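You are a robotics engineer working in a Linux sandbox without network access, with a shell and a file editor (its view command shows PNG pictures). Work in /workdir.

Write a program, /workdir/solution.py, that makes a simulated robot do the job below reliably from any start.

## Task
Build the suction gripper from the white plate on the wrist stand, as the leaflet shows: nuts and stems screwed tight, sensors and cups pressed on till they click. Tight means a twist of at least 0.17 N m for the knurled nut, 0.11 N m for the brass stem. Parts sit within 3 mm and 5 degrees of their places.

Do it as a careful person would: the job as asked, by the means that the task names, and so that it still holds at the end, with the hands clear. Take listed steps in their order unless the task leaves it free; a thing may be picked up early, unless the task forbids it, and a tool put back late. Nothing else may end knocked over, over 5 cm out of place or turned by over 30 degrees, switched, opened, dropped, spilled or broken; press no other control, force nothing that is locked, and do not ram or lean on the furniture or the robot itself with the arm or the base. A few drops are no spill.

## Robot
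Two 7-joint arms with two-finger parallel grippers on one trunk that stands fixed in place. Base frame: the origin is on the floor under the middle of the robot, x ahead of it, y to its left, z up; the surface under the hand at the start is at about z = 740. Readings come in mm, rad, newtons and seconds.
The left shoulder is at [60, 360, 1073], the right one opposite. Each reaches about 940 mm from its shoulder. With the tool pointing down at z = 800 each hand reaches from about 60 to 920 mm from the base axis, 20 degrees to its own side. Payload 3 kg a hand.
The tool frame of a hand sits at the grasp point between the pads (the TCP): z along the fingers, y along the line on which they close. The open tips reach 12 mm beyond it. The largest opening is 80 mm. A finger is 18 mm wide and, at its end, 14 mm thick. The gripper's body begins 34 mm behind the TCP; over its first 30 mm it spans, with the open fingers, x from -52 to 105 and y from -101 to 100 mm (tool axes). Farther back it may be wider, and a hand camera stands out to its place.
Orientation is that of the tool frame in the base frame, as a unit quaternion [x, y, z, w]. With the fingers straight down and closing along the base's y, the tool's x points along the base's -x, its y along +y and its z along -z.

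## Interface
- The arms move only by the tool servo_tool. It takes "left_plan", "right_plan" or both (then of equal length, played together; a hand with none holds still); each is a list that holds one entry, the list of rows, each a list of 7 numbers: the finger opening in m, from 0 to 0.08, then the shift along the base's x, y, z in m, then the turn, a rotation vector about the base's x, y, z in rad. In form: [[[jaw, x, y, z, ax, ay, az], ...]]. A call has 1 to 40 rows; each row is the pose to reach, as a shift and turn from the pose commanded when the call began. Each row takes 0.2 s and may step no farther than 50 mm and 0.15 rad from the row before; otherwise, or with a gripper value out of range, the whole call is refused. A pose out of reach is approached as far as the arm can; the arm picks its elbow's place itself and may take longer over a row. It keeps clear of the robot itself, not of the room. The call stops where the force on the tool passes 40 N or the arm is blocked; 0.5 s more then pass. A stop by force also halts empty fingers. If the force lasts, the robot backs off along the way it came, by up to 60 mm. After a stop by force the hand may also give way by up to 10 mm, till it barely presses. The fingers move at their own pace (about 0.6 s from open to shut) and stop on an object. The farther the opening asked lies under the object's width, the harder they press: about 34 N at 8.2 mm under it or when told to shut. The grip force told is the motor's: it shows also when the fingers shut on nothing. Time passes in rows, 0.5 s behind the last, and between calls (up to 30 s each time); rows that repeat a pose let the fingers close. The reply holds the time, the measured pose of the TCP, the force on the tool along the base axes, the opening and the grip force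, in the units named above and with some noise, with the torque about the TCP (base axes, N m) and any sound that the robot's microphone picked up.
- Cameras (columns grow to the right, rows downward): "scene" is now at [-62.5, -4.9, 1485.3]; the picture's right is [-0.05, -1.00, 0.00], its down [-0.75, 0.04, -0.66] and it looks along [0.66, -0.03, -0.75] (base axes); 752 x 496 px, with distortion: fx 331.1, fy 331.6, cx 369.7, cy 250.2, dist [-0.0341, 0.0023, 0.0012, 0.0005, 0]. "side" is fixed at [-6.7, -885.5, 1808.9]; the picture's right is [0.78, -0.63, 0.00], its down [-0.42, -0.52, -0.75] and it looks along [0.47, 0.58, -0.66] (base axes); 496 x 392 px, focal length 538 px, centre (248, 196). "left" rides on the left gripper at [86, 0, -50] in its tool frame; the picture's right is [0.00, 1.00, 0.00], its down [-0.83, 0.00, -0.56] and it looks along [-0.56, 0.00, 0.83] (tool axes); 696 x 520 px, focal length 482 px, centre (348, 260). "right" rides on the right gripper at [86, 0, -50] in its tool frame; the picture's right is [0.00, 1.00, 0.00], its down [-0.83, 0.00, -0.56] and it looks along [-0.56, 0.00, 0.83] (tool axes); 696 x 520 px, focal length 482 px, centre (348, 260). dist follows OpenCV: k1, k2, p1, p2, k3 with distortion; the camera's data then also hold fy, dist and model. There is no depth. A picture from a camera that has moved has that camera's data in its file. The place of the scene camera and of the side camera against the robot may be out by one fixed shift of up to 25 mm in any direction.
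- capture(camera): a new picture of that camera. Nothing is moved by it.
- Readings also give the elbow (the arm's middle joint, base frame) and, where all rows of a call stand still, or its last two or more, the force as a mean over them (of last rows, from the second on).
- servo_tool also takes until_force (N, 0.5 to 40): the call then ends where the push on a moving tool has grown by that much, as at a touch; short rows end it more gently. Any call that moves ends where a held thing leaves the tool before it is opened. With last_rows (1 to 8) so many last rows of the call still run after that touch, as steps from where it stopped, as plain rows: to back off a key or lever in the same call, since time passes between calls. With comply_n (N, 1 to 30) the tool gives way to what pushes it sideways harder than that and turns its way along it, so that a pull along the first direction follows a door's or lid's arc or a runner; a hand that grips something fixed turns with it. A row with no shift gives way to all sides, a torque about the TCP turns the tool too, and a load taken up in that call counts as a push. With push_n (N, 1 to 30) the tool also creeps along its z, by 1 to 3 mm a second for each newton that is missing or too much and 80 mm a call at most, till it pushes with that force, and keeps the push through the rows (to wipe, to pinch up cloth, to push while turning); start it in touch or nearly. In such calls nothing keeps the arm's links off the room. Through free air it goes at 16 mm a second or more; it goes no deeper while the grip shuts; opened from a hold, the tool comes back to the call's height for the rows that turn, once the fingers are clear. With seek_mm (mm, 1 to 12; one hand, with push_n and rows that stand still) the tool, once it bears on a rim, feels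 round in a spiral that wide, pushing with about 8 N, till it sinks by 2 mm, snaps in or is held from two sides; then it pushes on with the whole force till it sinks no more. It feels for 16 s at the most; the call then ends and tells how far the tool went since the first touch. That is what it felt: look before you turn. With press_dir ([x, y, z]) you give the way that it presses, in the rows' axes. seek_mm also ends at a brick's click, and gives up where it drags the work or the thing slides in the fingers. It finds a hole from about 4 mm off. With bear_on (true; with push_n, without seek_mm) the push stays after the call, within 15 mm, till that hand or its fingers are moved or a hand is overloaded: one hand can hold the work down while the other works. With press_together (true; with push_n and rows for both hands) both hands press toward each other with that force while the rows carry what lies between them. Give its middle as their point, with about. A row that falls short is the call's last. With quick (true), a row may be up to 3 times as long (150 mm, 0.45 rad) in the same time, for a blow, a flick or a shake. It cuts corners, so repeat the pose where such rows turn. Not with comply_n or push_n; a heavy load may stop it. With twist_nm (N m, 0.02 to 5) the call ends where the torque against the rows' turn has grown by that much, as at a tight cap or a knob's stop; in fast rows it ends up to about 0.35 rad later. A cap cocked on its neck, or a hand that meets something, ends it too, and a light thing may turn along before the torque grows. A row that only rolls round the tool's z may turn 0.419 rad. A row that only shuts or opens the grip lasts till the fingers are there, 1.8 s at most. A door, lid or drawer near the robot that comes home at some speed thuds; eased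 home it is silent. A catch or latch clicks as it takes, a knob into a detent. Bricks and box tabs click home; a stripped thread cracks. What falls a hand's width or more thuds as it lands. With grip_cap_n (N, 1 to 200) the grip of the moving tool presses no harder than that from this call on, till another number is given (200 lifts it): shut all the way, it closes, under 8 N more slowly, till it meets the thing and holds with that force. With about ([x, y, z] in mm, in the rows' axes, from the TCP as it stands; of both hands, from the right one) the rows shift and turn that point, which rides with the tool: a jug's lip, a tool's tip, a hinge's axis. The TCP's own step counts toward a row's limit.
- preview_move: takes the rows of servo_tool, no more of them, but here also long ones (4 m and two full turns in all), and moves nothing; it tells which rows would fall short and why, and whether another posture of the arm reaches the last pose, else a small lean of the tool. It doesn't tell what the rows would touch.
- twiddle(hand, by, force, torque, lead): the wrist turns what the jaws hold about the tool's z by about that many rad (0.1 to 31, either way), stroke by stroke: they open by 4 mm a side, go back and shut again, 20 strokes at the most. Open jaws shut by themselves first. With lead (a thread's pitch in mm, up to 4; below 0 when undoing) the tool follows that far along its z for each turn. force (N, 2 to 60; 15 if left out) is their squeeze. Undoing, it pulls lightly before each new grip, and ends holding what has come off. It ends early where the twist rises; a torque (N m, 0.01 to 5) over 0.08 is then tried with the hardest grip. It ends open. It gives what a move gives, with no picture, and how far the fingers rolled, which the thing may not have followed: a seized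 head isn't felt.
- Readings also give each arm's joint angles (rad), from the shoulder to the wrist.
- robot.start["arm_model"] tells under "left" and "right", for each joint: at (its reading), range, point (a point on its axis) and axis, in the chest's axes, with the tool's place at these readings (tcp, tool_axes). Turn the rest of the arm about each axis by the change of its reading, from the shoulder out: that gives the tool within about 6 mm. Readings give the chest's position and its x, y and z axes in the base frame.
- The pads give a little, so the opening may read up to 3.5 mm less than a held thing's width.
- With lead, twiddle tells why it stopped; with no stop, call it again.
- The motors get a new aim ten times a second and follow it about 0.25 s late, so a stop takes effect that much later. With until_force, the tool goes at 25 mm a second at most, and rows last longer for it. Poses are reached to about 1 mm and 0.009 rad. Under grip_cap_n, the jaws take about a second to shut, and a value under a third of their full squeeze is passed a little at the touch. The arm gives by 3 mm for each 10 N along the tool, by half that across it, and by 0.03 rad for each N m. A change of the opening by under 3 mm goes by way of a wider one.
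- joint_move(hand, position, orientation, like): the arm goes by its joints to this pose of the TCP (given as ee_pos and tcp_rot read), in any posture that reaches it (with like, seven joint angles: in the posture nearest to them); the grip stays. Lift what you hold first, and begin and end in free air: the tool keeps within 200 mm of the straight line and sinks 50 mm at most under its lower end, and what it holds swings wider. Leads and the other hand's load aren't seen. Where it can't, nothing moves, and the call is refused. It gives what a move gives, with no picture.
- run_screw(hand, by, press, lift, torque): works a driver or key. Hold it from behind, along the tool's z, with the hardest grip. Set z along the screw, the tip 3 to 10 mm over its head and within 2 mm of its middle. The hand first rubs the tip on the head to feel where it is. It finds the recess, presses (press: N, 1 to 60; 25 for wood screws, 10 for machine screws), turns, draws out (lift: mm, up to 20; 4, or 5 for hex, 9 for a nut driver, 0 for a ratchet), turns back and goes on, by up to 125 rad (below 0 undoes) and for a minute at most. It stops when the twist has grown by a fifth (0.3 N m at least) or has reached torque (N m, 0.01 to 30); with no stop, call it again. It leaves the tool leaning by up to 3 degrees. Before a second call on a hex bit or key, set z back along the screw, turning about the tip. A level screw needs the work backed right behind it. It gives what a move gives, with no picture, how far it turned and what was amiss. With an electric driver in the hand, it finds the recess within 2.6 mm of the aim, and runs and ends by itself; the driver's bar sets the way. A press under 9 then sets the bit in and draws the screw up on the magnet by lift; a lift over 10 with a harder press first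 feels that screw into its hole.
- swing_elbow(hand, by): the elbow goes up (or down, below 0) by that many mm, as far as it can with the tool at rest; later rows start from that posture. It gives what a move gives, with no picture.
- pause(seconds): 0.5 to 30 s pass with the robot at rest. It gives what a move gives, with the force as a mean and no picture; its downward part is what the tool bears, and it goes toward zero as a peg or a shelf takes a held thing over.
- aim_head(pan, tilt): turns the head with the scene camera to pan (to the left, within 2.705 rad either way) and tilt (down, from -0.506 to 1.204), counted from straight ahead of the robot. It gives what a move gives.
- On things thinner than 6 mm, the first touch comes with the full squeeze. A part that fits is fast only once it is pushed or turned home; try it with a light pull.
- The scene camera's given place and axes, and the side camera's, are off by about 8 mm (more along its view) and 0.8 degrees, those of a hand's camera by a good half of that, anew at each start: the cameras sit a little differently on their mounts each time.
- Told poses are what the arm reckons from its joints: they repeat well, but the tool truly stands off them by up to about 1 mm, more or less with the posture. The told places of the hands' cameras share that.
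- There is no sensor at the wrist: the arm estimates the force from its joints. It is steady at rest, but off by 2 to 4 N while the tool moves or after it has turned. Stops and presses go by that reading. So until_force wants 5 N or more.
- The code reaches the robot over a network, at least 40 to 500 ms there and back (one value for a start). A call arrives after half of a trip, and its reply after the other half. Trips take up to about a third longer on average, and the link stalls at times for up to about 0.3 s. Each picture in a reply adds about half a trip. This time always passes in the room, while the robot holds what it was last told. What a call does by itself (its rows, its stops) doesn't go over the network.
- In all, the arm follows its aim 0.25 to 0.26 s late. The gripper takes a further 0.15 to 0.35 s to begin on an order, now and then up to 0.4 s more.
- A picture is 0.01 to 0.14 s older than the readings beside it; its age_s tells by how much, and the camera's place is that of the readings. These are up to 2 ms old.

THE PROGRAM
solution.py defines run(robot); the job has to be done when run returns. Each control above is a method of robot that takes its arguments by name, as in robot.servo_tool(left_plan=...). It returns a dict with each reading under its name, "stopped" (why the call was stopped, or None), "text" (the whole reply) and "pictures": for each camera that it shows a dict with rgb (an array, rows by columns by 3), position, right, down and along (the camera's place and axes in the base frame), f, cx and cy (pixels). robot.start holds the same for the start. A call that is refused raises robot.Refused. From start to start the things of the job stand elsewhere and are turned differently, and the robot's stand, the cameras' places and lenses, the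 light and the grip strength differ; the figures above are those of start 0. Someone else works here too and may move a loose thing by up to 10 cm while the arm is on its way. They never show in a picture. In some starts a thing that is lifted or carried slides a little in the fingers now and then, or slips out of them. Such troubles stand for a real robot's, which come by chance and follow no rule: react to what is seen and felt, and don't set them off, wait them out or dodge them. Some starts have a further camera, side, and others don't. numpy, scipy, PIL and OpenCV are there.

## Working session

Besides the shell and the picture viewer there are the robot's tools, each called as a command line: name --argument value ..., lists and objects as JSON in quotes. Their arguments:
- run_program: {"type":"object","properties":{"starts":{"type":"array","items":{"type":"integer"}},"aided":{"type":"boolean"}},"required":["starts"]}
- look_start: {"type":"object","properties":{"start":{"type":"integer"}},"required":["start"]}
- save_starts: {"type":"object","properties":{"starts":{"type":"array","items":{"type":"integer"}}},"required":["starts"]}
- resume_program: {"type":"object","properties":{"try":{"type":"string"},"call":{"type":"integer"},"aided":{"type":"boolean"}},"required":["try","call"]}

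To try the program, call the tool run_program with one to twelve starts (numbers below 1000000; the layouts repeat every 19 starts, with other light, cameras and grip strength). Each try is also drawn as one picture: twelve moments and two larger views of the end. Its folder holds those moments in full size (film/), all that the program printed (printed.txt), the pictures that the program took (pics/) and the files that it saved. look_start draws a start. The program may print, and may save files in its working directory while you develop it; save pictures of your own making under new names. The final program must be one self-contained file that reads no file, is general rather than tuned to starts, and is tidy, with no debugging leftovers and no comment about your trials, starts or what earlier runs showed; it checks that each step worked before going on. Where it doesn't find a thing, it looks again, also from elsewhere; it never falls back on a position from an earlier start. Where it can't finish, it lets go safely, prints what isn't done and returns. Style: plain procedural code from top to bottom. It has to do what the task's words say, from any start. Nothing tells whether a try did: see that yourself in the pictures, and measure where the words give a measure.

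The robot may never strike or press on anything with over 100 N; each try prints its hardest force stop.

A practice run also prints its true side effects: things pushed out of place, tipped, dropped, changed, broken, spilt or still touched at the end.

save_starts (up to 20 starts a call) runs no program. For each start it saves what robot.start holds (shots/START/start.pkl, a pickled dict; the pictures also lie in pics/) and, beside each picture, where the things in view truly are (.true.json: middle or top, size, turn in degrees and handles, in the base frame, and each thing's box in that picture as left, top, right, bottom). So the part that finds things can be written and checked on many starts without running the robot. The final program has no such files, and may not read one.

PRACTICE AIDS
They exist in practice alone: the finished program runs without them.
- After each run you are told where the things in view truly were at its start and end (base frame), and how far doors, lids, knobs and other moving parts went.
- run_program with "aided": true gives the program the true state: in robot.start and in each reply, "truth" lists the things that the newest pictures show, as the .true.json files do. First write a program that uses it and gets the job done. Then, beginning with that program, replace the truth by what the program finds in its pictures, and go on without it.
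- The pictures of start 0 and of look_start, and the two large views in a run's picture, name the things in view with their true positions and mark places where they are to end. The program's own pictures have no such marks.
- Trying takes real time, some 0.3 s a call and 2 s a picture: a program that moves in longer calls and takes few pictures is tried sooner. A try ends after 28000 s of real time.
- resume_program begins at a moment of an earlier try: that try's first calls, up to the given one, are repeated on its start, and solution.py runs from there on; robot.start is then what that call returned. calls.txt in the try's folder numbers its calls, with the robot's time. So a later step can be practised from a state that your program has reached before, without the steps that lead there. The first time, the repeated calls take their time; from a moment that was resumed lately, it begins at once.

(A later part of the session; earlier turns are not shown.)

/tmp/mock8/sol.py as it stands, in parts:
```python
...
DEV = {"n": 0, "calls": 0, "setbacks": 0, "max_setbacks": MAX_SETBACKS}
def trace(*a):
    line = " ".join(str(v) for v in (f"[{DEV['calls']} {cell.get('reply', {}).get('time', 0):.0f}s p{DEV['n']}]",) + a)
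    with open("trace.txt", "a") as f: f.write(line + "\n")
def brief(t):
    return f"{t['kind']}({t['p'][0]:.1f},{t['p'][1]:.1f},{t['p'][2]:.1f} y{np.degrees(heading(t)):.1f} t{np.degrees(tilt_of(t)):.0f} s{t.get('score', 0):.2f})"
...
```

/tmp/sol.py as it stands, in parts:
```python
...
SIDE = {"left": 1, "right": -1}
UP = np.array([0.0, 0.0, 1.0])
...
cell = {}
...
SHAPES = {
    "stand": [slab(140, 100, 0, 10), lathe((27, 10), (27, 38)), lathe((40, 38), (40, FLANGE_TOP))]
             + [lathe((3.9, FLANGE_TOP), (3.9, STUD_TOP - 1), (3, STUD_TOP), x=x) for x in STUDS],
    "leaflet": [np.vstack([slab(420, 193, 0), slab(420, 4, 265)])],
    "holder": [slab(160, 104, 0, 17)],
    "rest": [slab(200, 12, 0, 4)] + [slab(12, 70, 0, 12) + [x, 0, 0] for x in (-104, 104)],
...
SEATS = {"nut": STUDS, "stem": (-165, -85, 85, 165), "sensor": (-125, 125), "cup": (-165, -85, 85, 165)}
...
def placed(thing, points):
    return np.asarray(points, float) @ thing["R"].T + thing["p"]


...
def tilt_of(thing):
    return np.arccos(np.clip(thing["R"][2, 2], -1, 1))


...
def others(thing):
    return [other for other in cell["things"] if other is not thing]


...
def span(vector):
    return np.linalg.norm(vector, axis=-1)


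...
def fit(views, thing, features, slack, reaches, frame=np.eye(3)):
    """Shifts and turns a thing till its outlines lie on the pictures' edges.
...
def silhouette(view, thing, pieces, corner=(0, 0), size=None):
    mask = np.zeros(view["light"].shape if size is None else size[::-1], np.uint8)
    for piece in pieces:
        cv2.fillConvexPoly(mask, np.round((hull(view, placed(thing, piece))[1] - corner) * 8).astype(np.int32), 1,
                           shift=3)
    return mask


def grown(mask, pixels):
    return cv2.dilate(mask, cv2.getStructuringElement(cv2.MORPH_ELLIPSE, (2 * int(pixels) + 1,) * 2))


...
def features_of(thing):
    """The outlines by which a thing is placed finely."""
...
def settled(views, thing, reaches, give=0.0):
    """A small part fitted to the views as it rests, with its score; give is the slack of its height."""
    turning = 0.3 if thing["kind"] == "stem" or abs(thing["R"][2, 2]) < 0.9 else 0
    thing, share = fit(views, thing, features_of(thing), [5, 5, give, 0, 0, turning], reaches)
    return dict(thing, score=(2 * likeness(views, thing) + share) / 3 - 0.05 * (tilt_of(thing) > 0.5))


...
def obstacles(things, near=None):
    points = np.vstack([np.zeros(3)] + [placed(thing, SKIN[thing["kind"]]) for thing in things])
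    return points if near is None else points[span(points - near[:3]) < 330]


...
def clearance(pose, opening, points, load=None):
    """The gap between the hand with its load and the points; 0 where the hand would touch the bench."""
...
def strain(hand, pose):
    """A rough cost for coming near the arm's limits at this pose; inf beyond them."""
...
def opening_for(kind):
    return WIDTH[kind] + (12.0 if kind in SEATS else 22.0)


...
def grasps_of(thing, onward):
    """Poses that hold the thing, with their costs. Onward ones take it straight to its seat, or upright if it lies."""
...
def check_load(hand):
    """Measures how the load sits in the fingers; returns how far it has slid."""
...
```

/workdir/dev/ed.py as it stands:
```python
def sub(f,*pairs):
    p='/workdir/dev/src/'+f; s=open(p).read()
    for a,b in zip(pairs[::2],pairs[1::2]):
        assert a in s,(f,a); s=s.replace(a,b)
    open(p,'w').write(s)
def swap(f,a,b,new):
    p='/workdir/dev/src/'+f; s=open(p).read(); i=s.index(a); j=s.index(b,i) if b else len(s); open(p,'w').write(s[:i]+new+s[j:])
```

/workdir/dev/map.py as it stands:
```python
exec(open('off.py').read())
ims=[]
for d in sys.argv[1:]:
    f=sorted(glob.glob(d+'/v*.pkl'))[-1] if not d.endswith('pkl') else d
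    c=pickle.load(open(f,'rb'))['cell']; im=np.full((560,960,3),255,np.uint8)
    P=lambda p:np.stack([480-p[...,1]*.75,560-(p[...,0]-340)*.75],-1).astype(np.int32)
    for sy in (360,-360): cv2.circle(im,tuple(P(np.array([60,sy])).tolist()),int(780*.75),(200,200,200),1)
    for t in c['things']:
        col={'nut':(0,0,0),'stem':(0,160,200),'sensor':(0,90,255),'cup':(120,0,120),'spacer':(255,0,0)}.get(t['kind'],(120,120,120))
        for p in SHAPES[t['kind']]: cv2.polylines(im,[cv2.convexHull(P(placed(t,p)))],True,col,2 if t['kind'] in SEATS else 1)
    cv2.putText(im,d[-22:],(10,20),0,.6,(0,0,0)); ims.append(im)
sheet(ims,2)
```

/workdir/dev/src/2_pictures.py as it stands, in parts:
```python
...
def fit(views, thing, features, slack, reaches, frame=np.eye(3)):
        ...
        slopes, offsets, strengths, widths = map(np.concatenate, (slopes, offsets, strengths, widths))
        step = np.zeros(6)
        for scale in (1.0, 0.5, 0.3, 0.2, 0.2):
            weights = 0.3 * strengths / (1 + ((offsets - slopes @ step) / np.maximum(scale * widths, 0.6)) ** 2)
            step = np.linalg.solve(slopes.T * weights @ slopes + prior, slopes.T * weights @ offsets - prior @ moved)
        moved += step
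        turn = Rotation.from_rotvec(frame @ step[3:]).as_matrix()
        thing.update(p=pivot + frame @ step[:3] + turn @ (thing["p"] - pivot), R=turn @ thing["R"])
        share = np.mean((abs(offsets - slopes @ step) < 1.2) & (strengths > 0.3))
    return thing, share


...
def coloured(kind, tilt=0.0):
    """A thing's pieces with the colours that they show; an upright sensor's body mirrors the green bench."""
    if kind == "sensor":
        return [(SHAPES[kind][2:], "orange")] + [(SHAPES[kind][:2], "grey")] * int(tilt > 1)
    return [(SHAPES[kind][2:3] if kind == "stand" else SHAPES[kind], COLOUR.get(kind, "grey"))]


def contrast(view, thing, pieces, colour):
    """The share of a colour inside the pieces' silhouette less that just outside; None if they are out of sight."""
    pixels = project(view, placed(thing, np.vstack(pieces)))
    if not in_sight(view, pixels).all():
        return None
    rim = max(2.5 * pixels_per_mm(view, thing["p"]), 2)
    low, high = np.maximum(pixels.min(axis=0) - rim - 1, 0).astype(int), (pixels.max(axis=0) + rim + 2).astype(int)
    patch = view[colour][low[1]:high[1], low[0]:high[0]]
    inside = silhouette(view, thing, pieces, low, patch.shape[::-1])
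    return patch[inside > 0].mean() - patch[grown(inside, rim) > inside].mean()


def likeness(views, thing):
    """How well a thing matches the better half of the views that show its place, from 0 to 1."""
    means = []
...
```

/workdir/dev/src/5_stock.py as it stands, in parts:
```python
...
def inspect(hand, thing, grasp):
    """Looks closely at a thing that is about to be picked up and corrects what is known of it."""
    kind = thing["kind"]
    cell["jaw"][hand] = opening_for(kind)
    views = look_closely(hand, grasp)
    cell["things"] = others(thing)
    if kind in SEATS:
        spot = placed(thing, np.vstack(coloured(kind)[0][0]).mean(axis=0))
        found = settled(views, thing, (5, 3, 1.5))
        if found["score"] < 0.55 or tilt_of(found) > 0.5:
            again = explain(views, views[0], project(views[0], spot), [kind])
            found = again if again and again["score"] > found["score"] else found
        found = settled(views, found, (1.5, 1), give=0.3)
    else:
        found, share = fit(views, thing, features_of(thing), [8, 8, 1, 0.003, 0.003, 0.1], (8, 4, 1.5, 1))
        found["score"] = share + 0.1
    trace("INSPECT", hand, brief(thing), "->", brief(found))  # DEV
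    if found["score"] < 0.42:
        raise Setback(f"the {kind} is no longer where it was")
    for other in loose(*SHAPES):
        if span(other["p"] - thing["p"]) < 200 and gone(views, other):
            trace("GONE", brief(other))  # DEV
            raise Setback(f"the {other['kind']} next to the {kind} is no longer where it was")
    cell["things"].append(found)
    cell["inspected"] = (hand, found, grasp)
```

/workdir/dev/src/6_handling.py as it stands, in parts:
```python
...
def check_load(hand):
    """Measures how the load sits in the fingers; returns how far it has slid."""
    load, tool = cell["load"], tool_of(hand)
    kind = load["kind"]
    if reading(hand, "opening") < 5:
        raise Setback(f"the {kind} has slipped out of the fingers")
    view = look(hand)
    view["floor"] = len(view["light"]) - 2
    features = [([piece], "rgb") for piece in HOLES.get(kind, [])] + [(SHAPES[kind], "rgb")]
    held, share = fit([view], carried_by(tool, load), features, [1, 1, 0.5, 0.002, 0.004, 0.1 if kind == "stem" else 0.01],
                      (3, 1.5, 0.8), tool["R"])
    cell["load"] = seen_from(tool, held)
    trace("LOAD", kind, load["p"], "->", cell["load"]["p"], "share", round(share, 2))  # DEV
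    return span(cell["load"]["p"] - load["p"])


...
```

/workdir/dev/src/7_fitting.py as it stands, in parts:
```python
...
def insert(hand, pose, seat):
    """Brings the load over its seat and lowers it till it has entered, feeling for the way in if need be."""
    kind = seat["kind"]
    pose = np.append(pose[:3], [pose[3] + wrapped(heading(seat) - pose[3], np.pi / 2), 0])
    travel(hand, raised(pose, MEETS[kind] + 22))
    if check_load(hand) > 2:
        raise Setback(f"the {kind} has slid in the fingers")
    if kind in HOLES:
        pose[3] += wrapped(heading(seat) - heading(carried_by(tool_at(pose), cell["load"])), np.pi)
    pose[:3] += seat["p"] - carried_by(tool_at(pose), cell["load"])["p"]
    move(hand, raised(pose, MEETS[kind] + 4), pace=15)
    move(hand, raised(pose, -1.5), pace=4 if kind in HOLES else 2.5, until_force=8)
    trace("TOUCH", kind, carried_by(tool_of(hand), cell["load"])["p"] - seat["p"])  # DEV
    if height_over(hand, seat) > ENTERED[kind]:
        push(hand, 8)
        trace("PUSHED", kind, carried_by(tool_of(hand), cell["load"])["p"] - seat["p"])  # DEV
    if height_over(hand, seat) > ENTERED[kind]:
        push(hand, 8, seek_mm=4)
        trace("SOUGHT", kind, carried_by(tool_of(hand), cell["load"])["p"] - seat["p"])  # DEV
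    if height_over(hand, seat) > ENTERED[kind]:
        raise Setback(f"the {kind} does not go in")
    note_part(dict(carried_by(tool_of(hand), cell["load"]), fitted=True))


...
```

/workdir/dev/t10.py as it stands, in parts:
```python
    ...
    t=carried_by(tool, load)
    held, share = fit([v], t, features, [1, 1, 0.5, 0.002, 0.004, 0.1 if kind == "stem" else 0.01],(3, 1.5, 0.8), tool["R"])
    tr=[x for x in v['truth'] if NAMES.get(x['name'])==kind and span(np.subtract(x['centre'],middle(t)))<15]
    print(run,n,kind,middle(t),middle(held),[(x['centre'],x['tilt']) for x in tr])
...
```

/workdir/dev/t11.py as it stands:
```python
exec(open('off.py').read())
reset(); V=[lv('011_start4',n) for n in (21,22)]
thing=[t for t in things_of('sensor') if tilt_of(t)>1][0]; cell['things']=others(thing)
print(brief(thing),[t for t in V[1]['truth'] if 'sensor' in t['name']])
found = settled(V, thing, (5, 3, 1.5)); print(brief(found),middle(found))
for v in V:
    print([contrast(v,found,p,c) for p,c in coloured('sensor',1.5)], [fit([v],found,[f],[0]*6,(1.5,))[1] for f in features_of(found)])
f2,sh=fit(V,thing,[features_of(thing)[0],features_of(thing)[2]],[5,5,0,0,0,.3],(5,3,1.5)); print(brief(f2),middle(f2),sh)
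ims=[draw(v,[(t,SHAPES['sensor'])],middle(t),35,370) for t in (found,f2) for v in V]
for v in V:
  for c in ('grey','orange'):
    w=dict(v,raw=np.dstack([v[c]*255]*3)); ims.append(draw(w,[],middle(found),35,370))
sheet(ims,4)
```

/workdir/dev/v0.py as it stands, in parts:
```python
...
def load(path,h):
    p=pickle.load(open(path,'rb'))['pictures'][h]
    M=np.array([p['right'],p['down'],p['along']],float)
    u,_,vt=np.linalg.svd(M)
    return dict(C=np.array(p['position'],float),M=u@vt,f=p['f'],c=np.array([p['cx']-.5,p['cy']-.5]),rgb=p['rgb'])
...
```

```bash
cd /workdir/dev; sed -i "s|p='/workdir/dev/src/'+f;|p=__import__('glob').glob('/workdir/dev/src/'+f[0]+'*.py')[0];|" ed.py; python - <<'EOF'
from ed import *
sub('2_pictures','''    if kind == "sensor":
        return [(SHAPES[kind][2:], "orange")] + [(SHAPES[kind][:2], "grey")] * int(tilt > 1)
''','''    if kind == "sensor":
        return [(SHAPES[kind][2:], "orange")] + [([piece * [0.85, 0.85, 1] for piece in SHAPES[kind][:2]], "grey")] * int(tilt > 1)
''','''    inside = silhouette(view, thing, pieces, low, patch.shape[::-1])
    return patch[inside > 0].mean() - patch[grown(inside, rim) > inside].mean()
''','''    inside = silhouette(view, thing, pieces, low, patch.shape[::-1])
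    around = grown(inside, rim) > inside
    if colour == "orange" and (view["eye"] - placed(thing, 34 * UP)) @ thing["R"][:, 2] < 0:
        inside &= 1 - silhouette(view, thing, SHAPES["sensor"][:2], low, patch.shape[::-1])
    return patch[inside > 0].mean() - patch[around].mean() if inside.any() else None
''','''        share = np.mean((abs(offsets - slopes @ step) < 1.2) & (strengths > 0.3))''',
'''        share = np.mean((abs(offsets - slopes @ step) < np.maximum(1.2, 0.45 * widths / max(reach, 1))) & (strengths > 0.3))''')
sub('5_stock','''        found = settled(views, found, (1.5, 1), give=0.3)
    else:
        found, share = fit(views, thing, features_of(thing), [8, 8, 1, 0.003, 0.003, 0.1], (8, 4, 1.5, 1))
        found["score"] = share + 0.1
    trace("INSPECT", hand, brief(thing), "->", brief(found))  # DEV
    if found["score"] < 0.42:
''','''        found = settled(views, found, (1.5, 1), give=0.3)
    else:
        found = fit(views, thing, features_of(thing), [8, 8, 1, 0.003, 0.003, 0.1], (8, 4, 1.5, 1))[0]
    latest, share = fit(views[-1:], found, features_of(found), [5, 5, 0, 0, 0, 0], (4, 2, 1))
    trace("INSPECT", hand, brief(thing), "->", brief(found), "last view", round(share, 2), latest["p"] - found["p"])  # DEV
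    if share < 0.22 or span(latest["p"] - found["p"]) > 2.5 or kind in SEATS and found["score"] < 0.35:
''')
sub('6_handling','''[1, 1, 0.5, 0.002, 0.004, 0.1 if kind == "stem" else 0.01],
                      (3, 1.5, 0.8), tool["R"])''','''[0.3, 1, 3, 0.002, 0.004, 0.1 if kind == "stem" else 0.01],
                      (5, 3, 1.5, 0.8), tool["R"])''',
'''    return span(cell["load"]["p"] - load["p"])
''','''    return span((cell["load"]["p"] - load["p"]) * [1, 1, 0.4]) < 2.5 and share > 0.35
''','returns how far it has slid','returns whether it is still about as it was picked up')
sub('7_fitting','if check_load(hand) > 2:','if not check_load(hand):')
EOF
python t11.py | tail -4
for s in 8 12; do grep -e PLAN -e AWKW -e PUT -e SETB /tmp/mock$s/trace.txt | cut -c1-260 | awk '!a[substr($0,index($0,"]"))]++' | head -34; echo; done; python map.py /tmp/mock8/v021.pkl /tmp/mock12/v021.pkl
```

```text
sensor(701.7,245.2,748.0 y-12.7 t90 s0.61) [723.66 240.23 748.  ]
[np.float32(0.85767436), None] [np.float64(0.56), np.float64(0.38823529411764707), np.float64(0.6388888888888888)]
[np.float32(0.82254994), np.float32(0.66602784)] [np.float64(0.20967741935483872), np.float64(0.25), np.float64(0.6434108527131783)]
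sensor(701.7,247.2,748.0 y-15.4 t90 s0.51) [723.35 241.26 748.  ] 0.3753581661891118
[43 65s p20] AWKWARD cup(794.0,-155.0,740.0 y0.0 t0 s0.96) sensor(779.0,-103.0,740.0 y-0.0 t0 s0.96) stem(605.0,-62.0,740.0 y17.1 t0 s0.96) stem(745.0,-53.0,740.0 y23.1 t0 s0.95) stem(770.9,264.0,749.5 y87.2 t90 s0.90) nut(768.0,-5.0,740.0 y0.0 t0 s0.94)
[46 65s p20] PLAN ('left', 'stem(605.0,-62.0,740.0 y17.1 t0 s0.96)', array([605.02, -61.98, 762.  ,  -0.75,   0.  ]), array([436.  ,  18.  , 762.  ,  -0.75,   0.  ]))
[50 71s p22] AWKWARD cup(794.0,-155.0,740.0 y0.0 t0 s0.96) sensor(779.0,-103.0,740.0 y-0.0 t0 s0.96) stem(745.0,-53.0,740.0 y23.1 t0 s0.95) stem(770.9,264.0,749.5 y87.2 t90 s0.90) nut(768.0,-5.0,740.0 y0.0 t0 s0.94) stem(604.9,-61.9,740.3 y16.1 t0 s0.98)
[53 71s p22] PLAN ('left', 'stem(604.9,-61.9,740.3 y16.1 t0 s0.98)', array([604.88, -61.88, 762.26,  -0.77,   0.  ]), array([436.  ,  18.  , 762.  ,  -0.77,   0.  ]))
[61 82s p23] PUT left stem(435.9,18.1,740.0 y16.0 t0 s0.00) [436.    18.   762.    -0.77   0.  ]
[63 84s p23] AWKWARD cup(794.0,-155.0,740.0 y0.0 t0 s0.96) sensor(779.0,-103.0,740.0 y-0.0 t0 s0.96) stem(745.0,-53.0,740.0 y23.1 t0 s0.95) stem(770.9,264.0,749.5 y87.2 t90 s0.90) nut(768.0,-5.0,740.0 y0.0 t0 s0.94)
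[66 84s p23] PLAN ('left', 'stem(770.9,264.0,749.5 y87.2 t90 s0.90)', array([771.85, 282.68, 756.05,  -1.62,   0.25]), array([472.08, 217.67, 757.45,  -1.62,   0.25]))
[70 90s p25] AWKWARD cup(794.0,-155.0,740.0 y0.0 t0 s0.96) sensor(779.0,-103.0,740.0 y-0.0 t0 s0.96) stem(745.0,-53.0,740.0 y23.1 t0 s0.95) nut(768.0,-5.0,740.0 y0.0 t0 s0.94) stem(771.1,264.3,749.3 y87.0 t90 s0.93)
[73 90s p25] PLAN ('left', 'stem(771.1,264.3,749.3 y87.0 t90 s0.93)', array([772.01, 281.3 , 754.2 ,  -1.62,   0.  ]), array([472.  , 216.  , 755.82,  -1.62,   0.  ]))
[82 102s p26] PUT left stem(471.1,199.1,749.9 y87.0 t90 s0.93) [472.   216.   755.82  -1.62   0.  ]
[84 105s p26] AWKWARD cup(794.0,-155.0,740.0 y0.0 t0 s0.96) sensor(779.0,-103.0,740.0 y-0.0 t0 s0.96) stem(745.0,-53.0,740.0 y23.1 t0 s0.95) nut(768.0,-5.0,740.0 y0.0 t0 s0.94) stem(471.1,199.1,749.9 y87.0 t90 s0.93)
[87 105s p26] PLAN ('left', 'stem(471.1,199.1,749.9 y87.0 t90 s0.93)', array([472.  , 216.1 , 754.2 ,  -1.62,   0.  ]), array([472.  , 216.  , 755.21,  -1.62,   0.  ]))
[91 108s p28] AWKWARD cup(794.0,-155.0,740.0 y0.0 t0 s0.96) sensor(779.0,-103.0,740.0 y-0.0 t0 s0.96) stem(745.0,-53.0,740.0 y23.1 t0 s0.95) nut(768.0,-5.0,740.0 y0.0 t0 s0.94) stem(471.1,198.7,750.9 y87.0 t90 s0.93)
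[94 108s p28] PLAN ('left', 'stem(471.1,198.7,750.9 y87.0 t90 s0.93)', array([471.98, 215.7 , 754.2 ,  -1.62,   0.  ]), array([472.  , 216.  , 754.23,  -1.62,   0.  ]))
[102 118s p29] PUT left stem(471.1,199.3,750.0 y87.0 t90 s0.93) [472.   216.   754.23  -1.62   0.  ]
[104 120s p29] AWKWARD cup(794.0,-155.0,740.0 y0.0 t0 s0.96) sensor(779.0,-103.0,740.0 y-0.0 t0 s0.96) stem(745.0,-53.0,740.0 y23.1 t0 s0.95) nut(768.0,-5.0,740.0 y0.0 t0 s0.94) stem(471.1,199.3,750.0 y87.0 t90 s0.93)
[107 120s p29] PLAN ('left', 'stem(471.1,199.3,750.0 y87.0 t90 s0.93)', array([472.03, 216.24, 754.2 ,  -1.62,   0.  ]), array([472.  , 216.  , 755.05,  -1.62,   0.  ]))
[111 124s p31] AWKWARD cup(794.0,-155.0,740.0 y0.0 t0 s0.96) sensor(779.0,-103.0,740.0 y-0.0 t0 s0.96) stem(745.0,-53.0,740.0 y23.1 t0 s0.95) nut(768.0,-5.0,740.0 y0.0 t0 s0.94) stem(471.1,199.1,750.9 y87.0 t90 s0.93)
[114 124s p31] PLAN ('left', 'stem(471.1,199.1,750.9 y87.0 t90 s0.93)', array([472.01, 216.03, 754.21,  -1.62,   0.  ]), array([472.  , 216.  , 754.2 ,  -1.62,   0.  ]))
[122 133s p32] PUT left stem(471.2,199.3,750.0 y87.1 t90 s0.93) [472.   216.   754.2   -1.62   0.  ]
[124 136s p32] AWKWARD cup(794.0,-155.0,740.0 y0.0 t0 s0.96) sensor(779.0,-103.0,740.0 y-0.0 t0 s0.96) stem(745.0,-53.0,740.0 y23.1 t0 s0.95) nut(768.0,-5.0,740.0 y0.0 t0 s0.94) stem(471.2,199.3,750.0 y87.1 t90 s0.93)
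[127 136s p32] PLAN ('left', 'stem(471.2,199.3,750.0 y87.1 t90 s0.93)', array([472.03, 216.23, 754.2 ,  -1.62,   0.  ]), array([472.  , 216.  , 755.09,  -1.62,   0.  ]))
[131 139s p34] AWKWARD cup(794.0,-155.0,740.0 y0.0 t0 s0.96) sensor(779.0,-103.0,740.0 y-0.0 t0 s0.96) stem(745.0,-53.0,740.0 y23.1 t0 s0.95) nut(768.0,-5.0,740.0 y0.0 t0 s0.94) stem(471.1,199.0,750.9 y87.0 t90 s0.93)
[134 139s p34] PLAN ('left', 'stem(471.1,199.0,750.9 y87.0 t90 s0.93)', array([472.01, 215.99, 754.2 ,  -1.62,   0.  ]), array([472.  , 216.  , 754.21,  -1.62,   0.  ]))
[142 149s p35] PUT left stem(471.1,199.3,750.0 y86.9 t90 s0.93) [472.   216.   754.21  -1.62   0.  ]
[144 151s p35] AWKWARD cup(794.0,-155.0,740.0 y0.0 t0 s0.96) sensor(779.0,-103.0,740.0 y-0.0 t0 s0.96) stem(745.0,-53.0,740.0 y23.1 t0 s0.95) nut(768.0,-5.0,740.0 y0.0 t0 s0.94) stem(471.1,199.3,750.0 y86.9 t90 s0.93)
[147 151s p35] PLAN ('left', 'stem(471.1,199.3,750.0 y86.9 t90 s0.93)', array([472.  , 216.23, 754.2 ,  -1.62,   0.  ]), array([472.  , 216.  , 755.08,  -1.62,   0.  ]))
[154 155s p37] PLAN ('left', 'stem(471.1,199.0,750.9 y87.0 t90 s0.93)', array([471.99, 216.01, 754.21,  -1.62,   0.  ]), array([472.  , 216.  , 754.2 ,  -1.62,   0.  ]))
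[167 166s p38] PLAN ('left', 'stem(471.2,199.3,750.0 y87.1 t90 s0.93)', array([472.03, 216.24, 754.2 ,  -1.62,   0.  ]), array([472.  , 216.  , 755.09,  -1.62,   0.  ]))
[174 170s p40] PLAN ('left', 'stem(471.1,199.0,750.9 y87.0 t90 s0.93)', array([472.  , 215.99, 754.2 ,  -1.62,   0.  ]), array([472.  , 216.  , 754.2 ,  -1.62,   0.  ]))
[182 179s p41] PUT left stem(471.1,199.3,750.0 y87.0 t90 s0.93) [472.   216.   754.2   -1.62   0.  ]
[187 182s p41] PLAN ('left', 'stem(471.1,199.3,750.0 y87.0 t90 s0.93)', array([472.01, 216.25, 754.2 ,  -1.62,   0.  ]), array([472.  , 216.  , 755.06,  -1.62,   0.  ]))
[194 185s p43] PLAN ('left', 'stem(471.1,199.0,750.9 y87.0 t90 s0.93)', array([472.  , 216.01, 754.22,  -1.62,   0.  ]), array([472.  , 216.  , 754.2 ,  -1.62,   0.  ]))
[207 197s p44] PLAN ('left', 'stem(471.1,199.3,750.0 y87.0 t90 s0.93)', array([472.02, 216.25, 754.2 ,  -1.62,   0.  ]), array([472.  , 216.  , 755.09,  -1.62,   0.  ]))

[43 66s p20] AWKWARD stem(603.0,158.0,740.0 y-4.1 t0 s0.95) sensor(669.0,164.0,740.0 y0.0 t0 s0.95) cup(711.0,-100.0,740.0 y-0.0 t0 s0.96) cup(726.0,82.0,740.0 y-0.0 t0 s0.94) stem(668.1,100.2,750.0 y19.3 t0 s0.83) cup(626.0,-72.0,740.0 y-0.0 t0 s0.97) sensor(
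[45 66s p20] PLAN ('left', 'cup(626.0,-72.0,740.0 y-0.0 t0 s0.97)', array([625.97, -72.02, 765.  ,  -1.05,   0.  ]), array([ 490.  , -216.  ,  765.  ,   -1.05,    0.  ]))
[49 71s p22] AWKWARD stem(603.0,158.0,740.0 y-4.1 t0 s0.95) sensor(669.0,164.0,740.0 y0.0 t0 s0.95) cup(711.0,-100.0,740.0 y-0.0 t0 s0.96) cup(726.0,82.0,740.0 y-0.0 t0 s0.94) stem(668.1,100.2,750.0 y19.3 t0 s0.83) sensor(770.0,-10.0,740.0 y-0.0 t0 s0.95) cup(
[51 71s p22] PLAN ('left', 'cup(626.0,-72.0,740.1 y-0.0 t0 s0.99)', array([625.97, -71.96, 765.05,  -1.05,   0.  ]), array([ 490.  , -216.  ,  765.  ,   -1.05,    0.  ]))
[59 81s p23] PUT left cup(489.9,-215.9,740.0 y-0.0 t0 s0.00) [ 490.   -216.    765.     -1.05    0.  ]
[61 84s p23] AWKWARD stem(603.0,158.0,740.0 y-4.1 t0 s0.95) sensor(669.0,164.0,740.0 y0.0 t0 s0.95) cup(711.0,-100.0,740.0 y-0.0 t0 s0.96) cup(726.0,82.0,740.0 y-0.0 t0 s0.94) stem(668.1,100.2,750.0 y19.3 t0 s0.83) sensor(770.0,-10.0,740.0 y-0.0 t0 s0.95)
[63 84s p23] PLAN ('left', 'sensor(669.0,164.0,740.0 y0.0 t0 s0.95)', array([668.98, 164.03, 772.  ,  -0.79,   0.  ]), array([418.  , 126.  , 772.  ,  -0.79,   0.  ]))
[67 89s p25] AWKWARD stem(603.0,158.0,740.0 y-4.1 t0 s0.95) cup(711.0,-100.0,740.0 y-0.0 t0 s0.96) cup(726.0,82.0,740.0 y-0.0 t0 s0.94) stem(668.1,100.2,750.0 y19.3 t0 s0.83) sensor(770.0,-10.0,740.0 y-0.0 t0 s0.95) sensor(668.9,164.1,740.1 y0.0 t0 s0.97)
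[69 89s p25] PLAN ('left', 'sensor(668.9,164.1,740.1 y0.0 t0 s0.97)', array([668.91, 164.09, 772.15,  -0.79,   0.  ]), array([418.  , 126.  , 772.  ,  -0.79,   0.  ]))
[77 100s p26] PUT left sensor(417.7,126.3,740.0 y0.0 t0 s0.00) [418.   126.   772.    -0.79   0.  ]
[79 102s p26] AWKWARD stem(603.0,158.0,740.0 y-4.1 t0 s0.95) cup(711.0,-100.0,740.0 y-0.0 t0 s0.96) cup(726.0,82.0,740.0 y-0.0 t0 s0.94) stem(668.1,100.2,750.0 y19.3 t0 s0.83) sensor(770.0,-10.0,740.0 y-0.0 t0 s0.95)
[81 102s p26] PLAN ('left', 'stem(603.0,158.0,740.0 y-4.1 t0 s0.95)', array([603.04, 157.97, 762.  ,  -1.12,   0.  ]), array([418.  ,  54.  , 762.  ,  -1.12,   0.  ]))
[85 107s p28] AWKWARD cup(711.0,-100.0,740.0 y-0.0 t0 s0.96) cup(726.0,82.0,740.0 y-0.0 t0 s0.94) stem(668.1,100.2,750.0 y19.3 t0 s0.83) sensor(770.0,-10.0,740.0 y-0.0 t0 s0.95) stem(602.9,158.1,740.2 y-4.0 t0 s0.99)
[87 107s p28] PLAN ('left', 'stem(602.9,158.1,740.2 y-4.0 t0 s0.99)', array([602.95, 158.11, 762.22,  -1.12,   0.  ]), array([418.  ,  54.  , 762.  ,  -1.12,   0.  ]))
[95 117s p29] PUT left stem(417.9,54.2,740.0 y-4.1 t0 s0.00) [418.    54.   762.    -1.12   0.  ]
[97 120s p29] AWKWARD cup(711.0,-100.0,740.0 y-0.0 t0 s0.96) cup(726.0,82.0,740.0 y-0.0 t0 s0.94) stem(668.1,100.2,750.0 y19.3 t0 s0.83) sensor(770.0,-10.0,740.0 y-0.0 t0 s0.95)
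[100 124s p29] PLAN ('right', 'cup(711.0,-100.0,740.0 y-0.0 t0 s0.96)', array([ 710.95, -100.02,  765.  ,    0.26,    0.  ]), array([ 418.  , -108.  ,  765.  ,    0.26,    0.  ]))
[104 131s p31] AWKWARD cup(726.0,82.0,740.0 y-0.0 t0 s0.94) stem(668.1,100.2,750.0 y19.3 t0 s0.83) sensor(770.0,-10.0,740.0 y-0.0 t0 s0.95) cup(710.9,-100.0,740.1 y0.0 t0 s0.99)
[106 131s p31] PLAN ('right', 'cup(710.9,-100.0,740.1 y0.0 t0 s0.99)', array([ 710.95, -100.01,  765.06,    0.26,    0.  ]), array([ 418.  , -108.  ,  765.  ,    0.26,    0.  ]))
[114 142s p32] PUT right cup(417.8,-108.0,740.0 y0.0 t0 s0.00) [ 418.   -108.    765.      0.26    0.  ]
[116 144s p32] AWKWARD cup(726.0,82.0,740.0 y-0.0 t0 s0.94) stem(668.1,100.2,750.0 y19.3 t0 s0.83) sensor(770.0,-10.0,740.0 y-0.0 t0 s0.95)
[118 144s p32] PLAN ('right', 'sensor(770.0,-10.0,740.0 y-0.0 t0 s0.95)', array([770.01, -10.  , 772.  ,   0.26,   0.25]), array([418.  , -18.  , 772.  ,   0.26,   0.25]))
[122 150s p34] AWKWARD cup(726.0,82.0,740.0 y-0.0 t0 s0.94) stem(668.1,100.2,750.0 y19.3 t0 s0.83) sensor(769.9,-10.0,740.0 y-0.0 t0 s0.59)
[124 150s p34] PLAN ('right', 'sensor(769.9,-10.0,740.0 y-0.0 t0 s0.59)', array([769.91, -10.02, 771.99,   0.26,   0.25]), array([418.  , -18.  , 772.  ,   0.26,   0.25]))
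[132 162s p35] PUT right sensor(417.8,-18.1,740.0 y-0.0 t0 s0.00) [418.   -18.   772.     0.26   0.25]
[134 164s p35] AWKWARD cup(726.0,82.0,740.0 y-0.0 t0 s0.94) stem(668.1,100.2,750.0 y19.3 t0 s0.83)
[137 169s p35] PLAN ('left', 'cup(726.0,82.0,740.0 y-0.0 t0 s0.94)', array([726.01,  82.  , 765.  ,  -3.14,   0.  ]), array([ 418.  , -198.  ,  765.  ,   -3.14,    0.  ]))
[142 178s p37] AWKWARD stem(668.1,100.2,750.0 y19.3 t0 s0.83) cup(726.0,82.0,740.0 y-0.0 t0 s0.98)
[144 178s p37] PLAN ('left', 'cup(726.0,82.0,740.0 y-0.0 t0 s0.98)', array([726.03,  82.  , 764.97,  -3.14,   0.  ]), array([ 418.  , -198.  ,  765.  ,   -3.14,    0.  ]))
[152 191s p38] PUT left cup(418.1,-198.0,740.0 y-0.0 t0 s0.00) [ 418.   -198.    765.     -3.14    0.  ]
[154 193s p38] AWKWARD stem(668.1,100.2,750.0 y19.3 t0 s0.83)
[154 193s p38] PLAN None
[492 709s p89] SETBACK no stem can be picked up Traceback (most recent call last):
```

View /tmp/a.png

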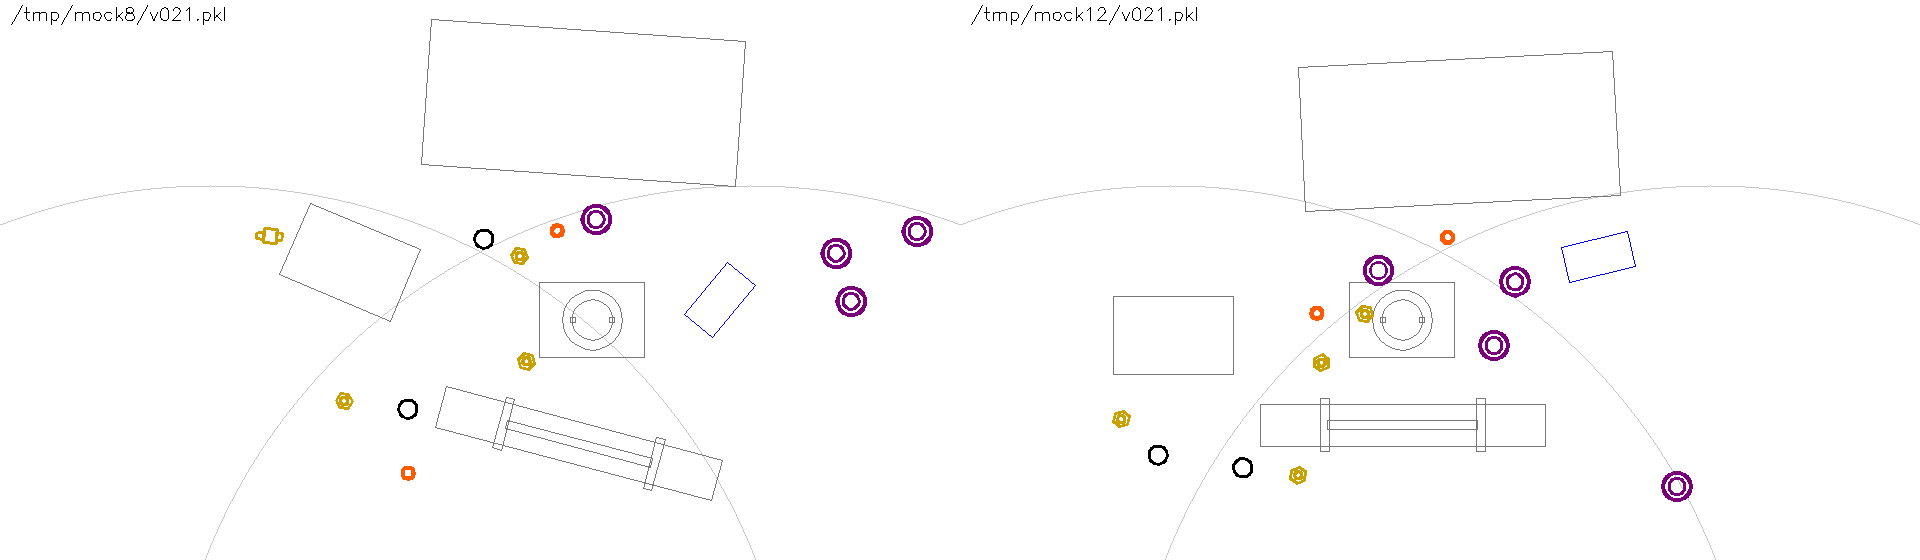

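```bash
cd /workdir/dev; cat >> off.py <<'EOF'
def lstate(path,start):
    cell.update(pickle.load(open(path,'rb')))
    class R: pass
    R.start=pickle.load(open(f'/workdir/shots/{start}/start.pkl','rb')); cell['robot']=R
def laststate(d): return max(glob.glob(d+'/state*.pkl'),key=lambda f:int(f.split('state')[1][:-4]))
EOF
cat > t12.py <<'EOF'
exec(open('off.py').read())
for s,pick in ((12,lambda t:t['kind']=='stem' and t['p'][2]<755 and not t['fitted']),(17,lambda t:t['kind']=='stem' and tilt_of(t)>1),(15,lambda t:t['kind']=='plate')):
    f=sorted(glob.glob(f'/tmp/mock{s}/state*.pkl'),key=lambda f:int(f.split('state')[1][:-4]))[1]
    lstate(f,s); print(s,[brief(t) for t in cell['things']])
    if s!=15: cell['things']=[t for t in cell['things'] if t['kind']!='spacer']
    th=max([t for t in cell['things'] if pick(t)],key=lambda t:t['p'][2]); pts=obstacles(others(th))
    L=[(round(clearance(g,opening_for(th['kind']),pts),1),g,[round(strain(h,g),1) for h in SIDE]) for g,c in grasps_of(th,False)]
    print(brief(th))
    for l in sorted(L,key=lambda l:-l[0])[:4]: print('  any',*l)
    for l in sorted([l for l in L if min(l[2])<np.inf],key=lambda l:-l[0])[:4]: print('  reach',*l)
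EOF
python t12.py | sed 's/np.float64//g'; python map.py /tmp/mock17/v021.pkl /tmp/mock15/v021.pkl
```

```text
12 ['plate(520.0,50.0,752.0 y90.0 t0 s0.89)', 'holder(640.0,354.9,740.0 y90.0 t0 s0.83)', 'stand(659.9,50.0,740.0 y90.0 t0 s0.79)', 'leaflet(911.4,-26.0,740.0 y93.0 t0 s0.90)', 'rest(520.0,50.0,740.0 y90.0 t0 s0.00)', 'stem(453.0,188.9,740.0 y-6.1 t0 s0.95)', 'nut(480.0,376.0,740.0 y-0.0 t0 s0.95)', 'stem(528.0,424.9,740.0 y-14.5 t0 s0.95)', 'stem(668.1,100.2,750.0 y19.3 t0 s0.83)', 'nut(463.0,263.0,740.0 y0.0 t0 s0.94)', 'cup(437.9,-316.0,740.0 y0.0 t0 s0.97)', 'cup(489.9,-215.9,740.0 y-0.0 t0 s0.00)', 'sensor(417.7,126.3,740.0 y0.0 t0 s0.00)', 'stem(417.9,54.2,740.0 y-4.1 t0 s0.00)', 'cup(417.8,-108.0,740.0 y0.0 t0 s0.00)', 'sensor(417.8,-18.1,740.0 y-0.0 t0 s0.00)', 'cup(418.1,-198.0,740.0 y-0.0 t0 s0.00)', 'spacer(660.0,49.7,790.4 y90.0 t0 s0.79)']
stem(668.1,100.2,750.0 y19.3 t0 s0.83)
  any 5.7 [668.06 100.18 772.    -4.9   -0.62] [inf, inf]
  any 5.7 [668.06 100.18 772.     1.38  -0.62] [inf, inf]
  any 5.7 [668.06 100.18 772.     7.67  -0.62] [inf, inf]
  any 5.6 [668.06 100.18 772.    -4.9   -0.72] [inf, inf]
  reach 2.0 [668.06 100.18 772.     1.12  -0.62] [(3.3), inf]
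  reach 1.9 [668.06 100.18 772.     1.12  -0.45] [(3.3), inf]
  reach 1.9 [668.06 100.18 772.     1.12  -0.72] [(3.3), inf]
  reach 1.7 [668.06 100.18 772.     1.12  -0.82] [(3.3), inf]
17 ['plate(567.1,-113.0,752.0 y90.0 t0 s0.87)', 'holder(689.9,205.0,740.0 y90.0 t0 s0.74)', 'stand(710.0,-100.0,740.0 y90.0 t0 s0.76)', 'rest(567.1,-113.0,740.0 y90.0 t0 s0.00)', 'cup(722.0,-393.0,740.0 y-0.0 t0 s0.96)', 'sensor(568.0,151.0,740.0 y0.0 t0 s0.95)', 'stem(498.0,124.0,740.0 y24.7 t0 s0.96)', 'stem(773.8,-147.5,749.5 y18.9 t90 s0.90)', 'nut(787.0,257.0,740.0 y-0.0 t0 s0.94)', 'sensor(471.8,36.2,740.0 y-0.0 t0 s0.00)', 'cup(471.8,-180.0,740.0 y0.1 t0 s0.00)', 'cup(471.8,-90.0,740.0 y0.0 t0 s0.00)', 'stem(507.9,198.0,740.0 y43.0 t0 s0.00)', 'nut(435.8,180.1,740.0 y-0.0 t0 s0.00)', 'stem(417.8,-18.1,740.0 y16.9 t0 s0.00)', 'cup(436.1,-252.1,740.0 y-0.0 t0 s0.00)', 'spacer(710.0,-100.3,790.4 y90.0 t0 s0.79)']
stem(773.8,-147.5,749.5 y18.9 t90 s0.90)
  any 13.1 [ 796.19 -139.85  757.16   -5.95   -0.72] [inf, inf]
  any 13.1 [ 796.19 -139.85  757.16    0.33   -0.72] [inf, inf]
  any 13.1 [ 796.19 -139.85  757.16    6.61   -0.72] [inf, inf]
  any 12.0 [ 795.03 -140.24  757.2    -5.95   -0.62] [inf, inf]
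  reach 0.0 [ 789.83 -142.02  754.2     0.33    0.  ] [inf, (7.2)]
  reach 0.0 [ 788.25 -142.56  756.05    0.33    0.25] [inf, (0.5)]
  reach 0.0 [ 789.83 -142.02  754.2     3.47    0.  ] [inf, (11.1)]
  reach 0.0 [ 788.25 -142.56  756.05    3.47   -0.25] [inf, (4.4)]
15 ['plate(604.1,13.0,752.0 y86.0 t0 s0.79)', 'holder(690.0,305.0,740.0 y90.0 t0 s0.83)', 'stand(710.0,0.0,740.0 y90.0 t0 s0.81)', 'leaflet(952.4,113.0,740.0 y93.0 t0 s0.91)', 'rest(604.1,13.0,740.0 y86.0 t0 s0.00)', 'stem(484.0,125.0,740.0 y22.1 t0 s0.96)', 'cup(779.0,-443.0,740.0 y-0.0 t0 s0.96)', 'cup(468.1,-77.0,740.0 y0.0 t0 s0.96)', 'stem(567.1,310.0,740.0 y-12.6 t0 s0.95)', 'sensor(879.0,356.0,740.0 y-0.0 t0 s0.95)', 'nut(507.8,198.1,740.0 y0.0 t0 s0.00)', 'cup(489.8,-216.0,740.0 y0.1 t0 s0.00)', 'stem(435.8,252.0,740.0 y40.9 t0 s0.00)', 'nut(435.8,18.0,740.0 y-30.0 t0 s0.00)', 'cup(409.4,-146.9,740.0 y-0.0 t0 s0.99)', 'stem(435.9,180.0,740.0 y36.9 t0 s0.00)', 'sensor(507.7,53.7,740.0 y-0.0 t0 s0.00)', 'spacer(710.0,-0.3,790.4 y90.0 t0 s0.79)']
plate(604.1,13.0,752.0 y86.0 t0 s0.79)
  any 0.0 [604.09  13.02 761.    -7.92   0.  ] [inf, inf]
  any 0.0 [600.1   13.3  761.    -7.92   0.  ] [inf, inf]
  any 0.0 [608.08  12.74 761.    -7.92   0.  ] [inf, inf]
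  any 0.0 [596.11  13.58 761.    -7.92   0.  ] [inf, inf]
  reach 0.0 [604.09  13.02 761.    -1.64   0.  ] [0.0, inf]
  reach 0.0 [600.1   13.3  761.    -1.64   0.  ] [0.0, inf]
  reach 0.0 [608.08  12.74 761.    -1.64   0.  ] [0.0, inf]
  reach 0.0 [596.11  13.58 761.    -1.64   0.  ] [0.0, inf]
```

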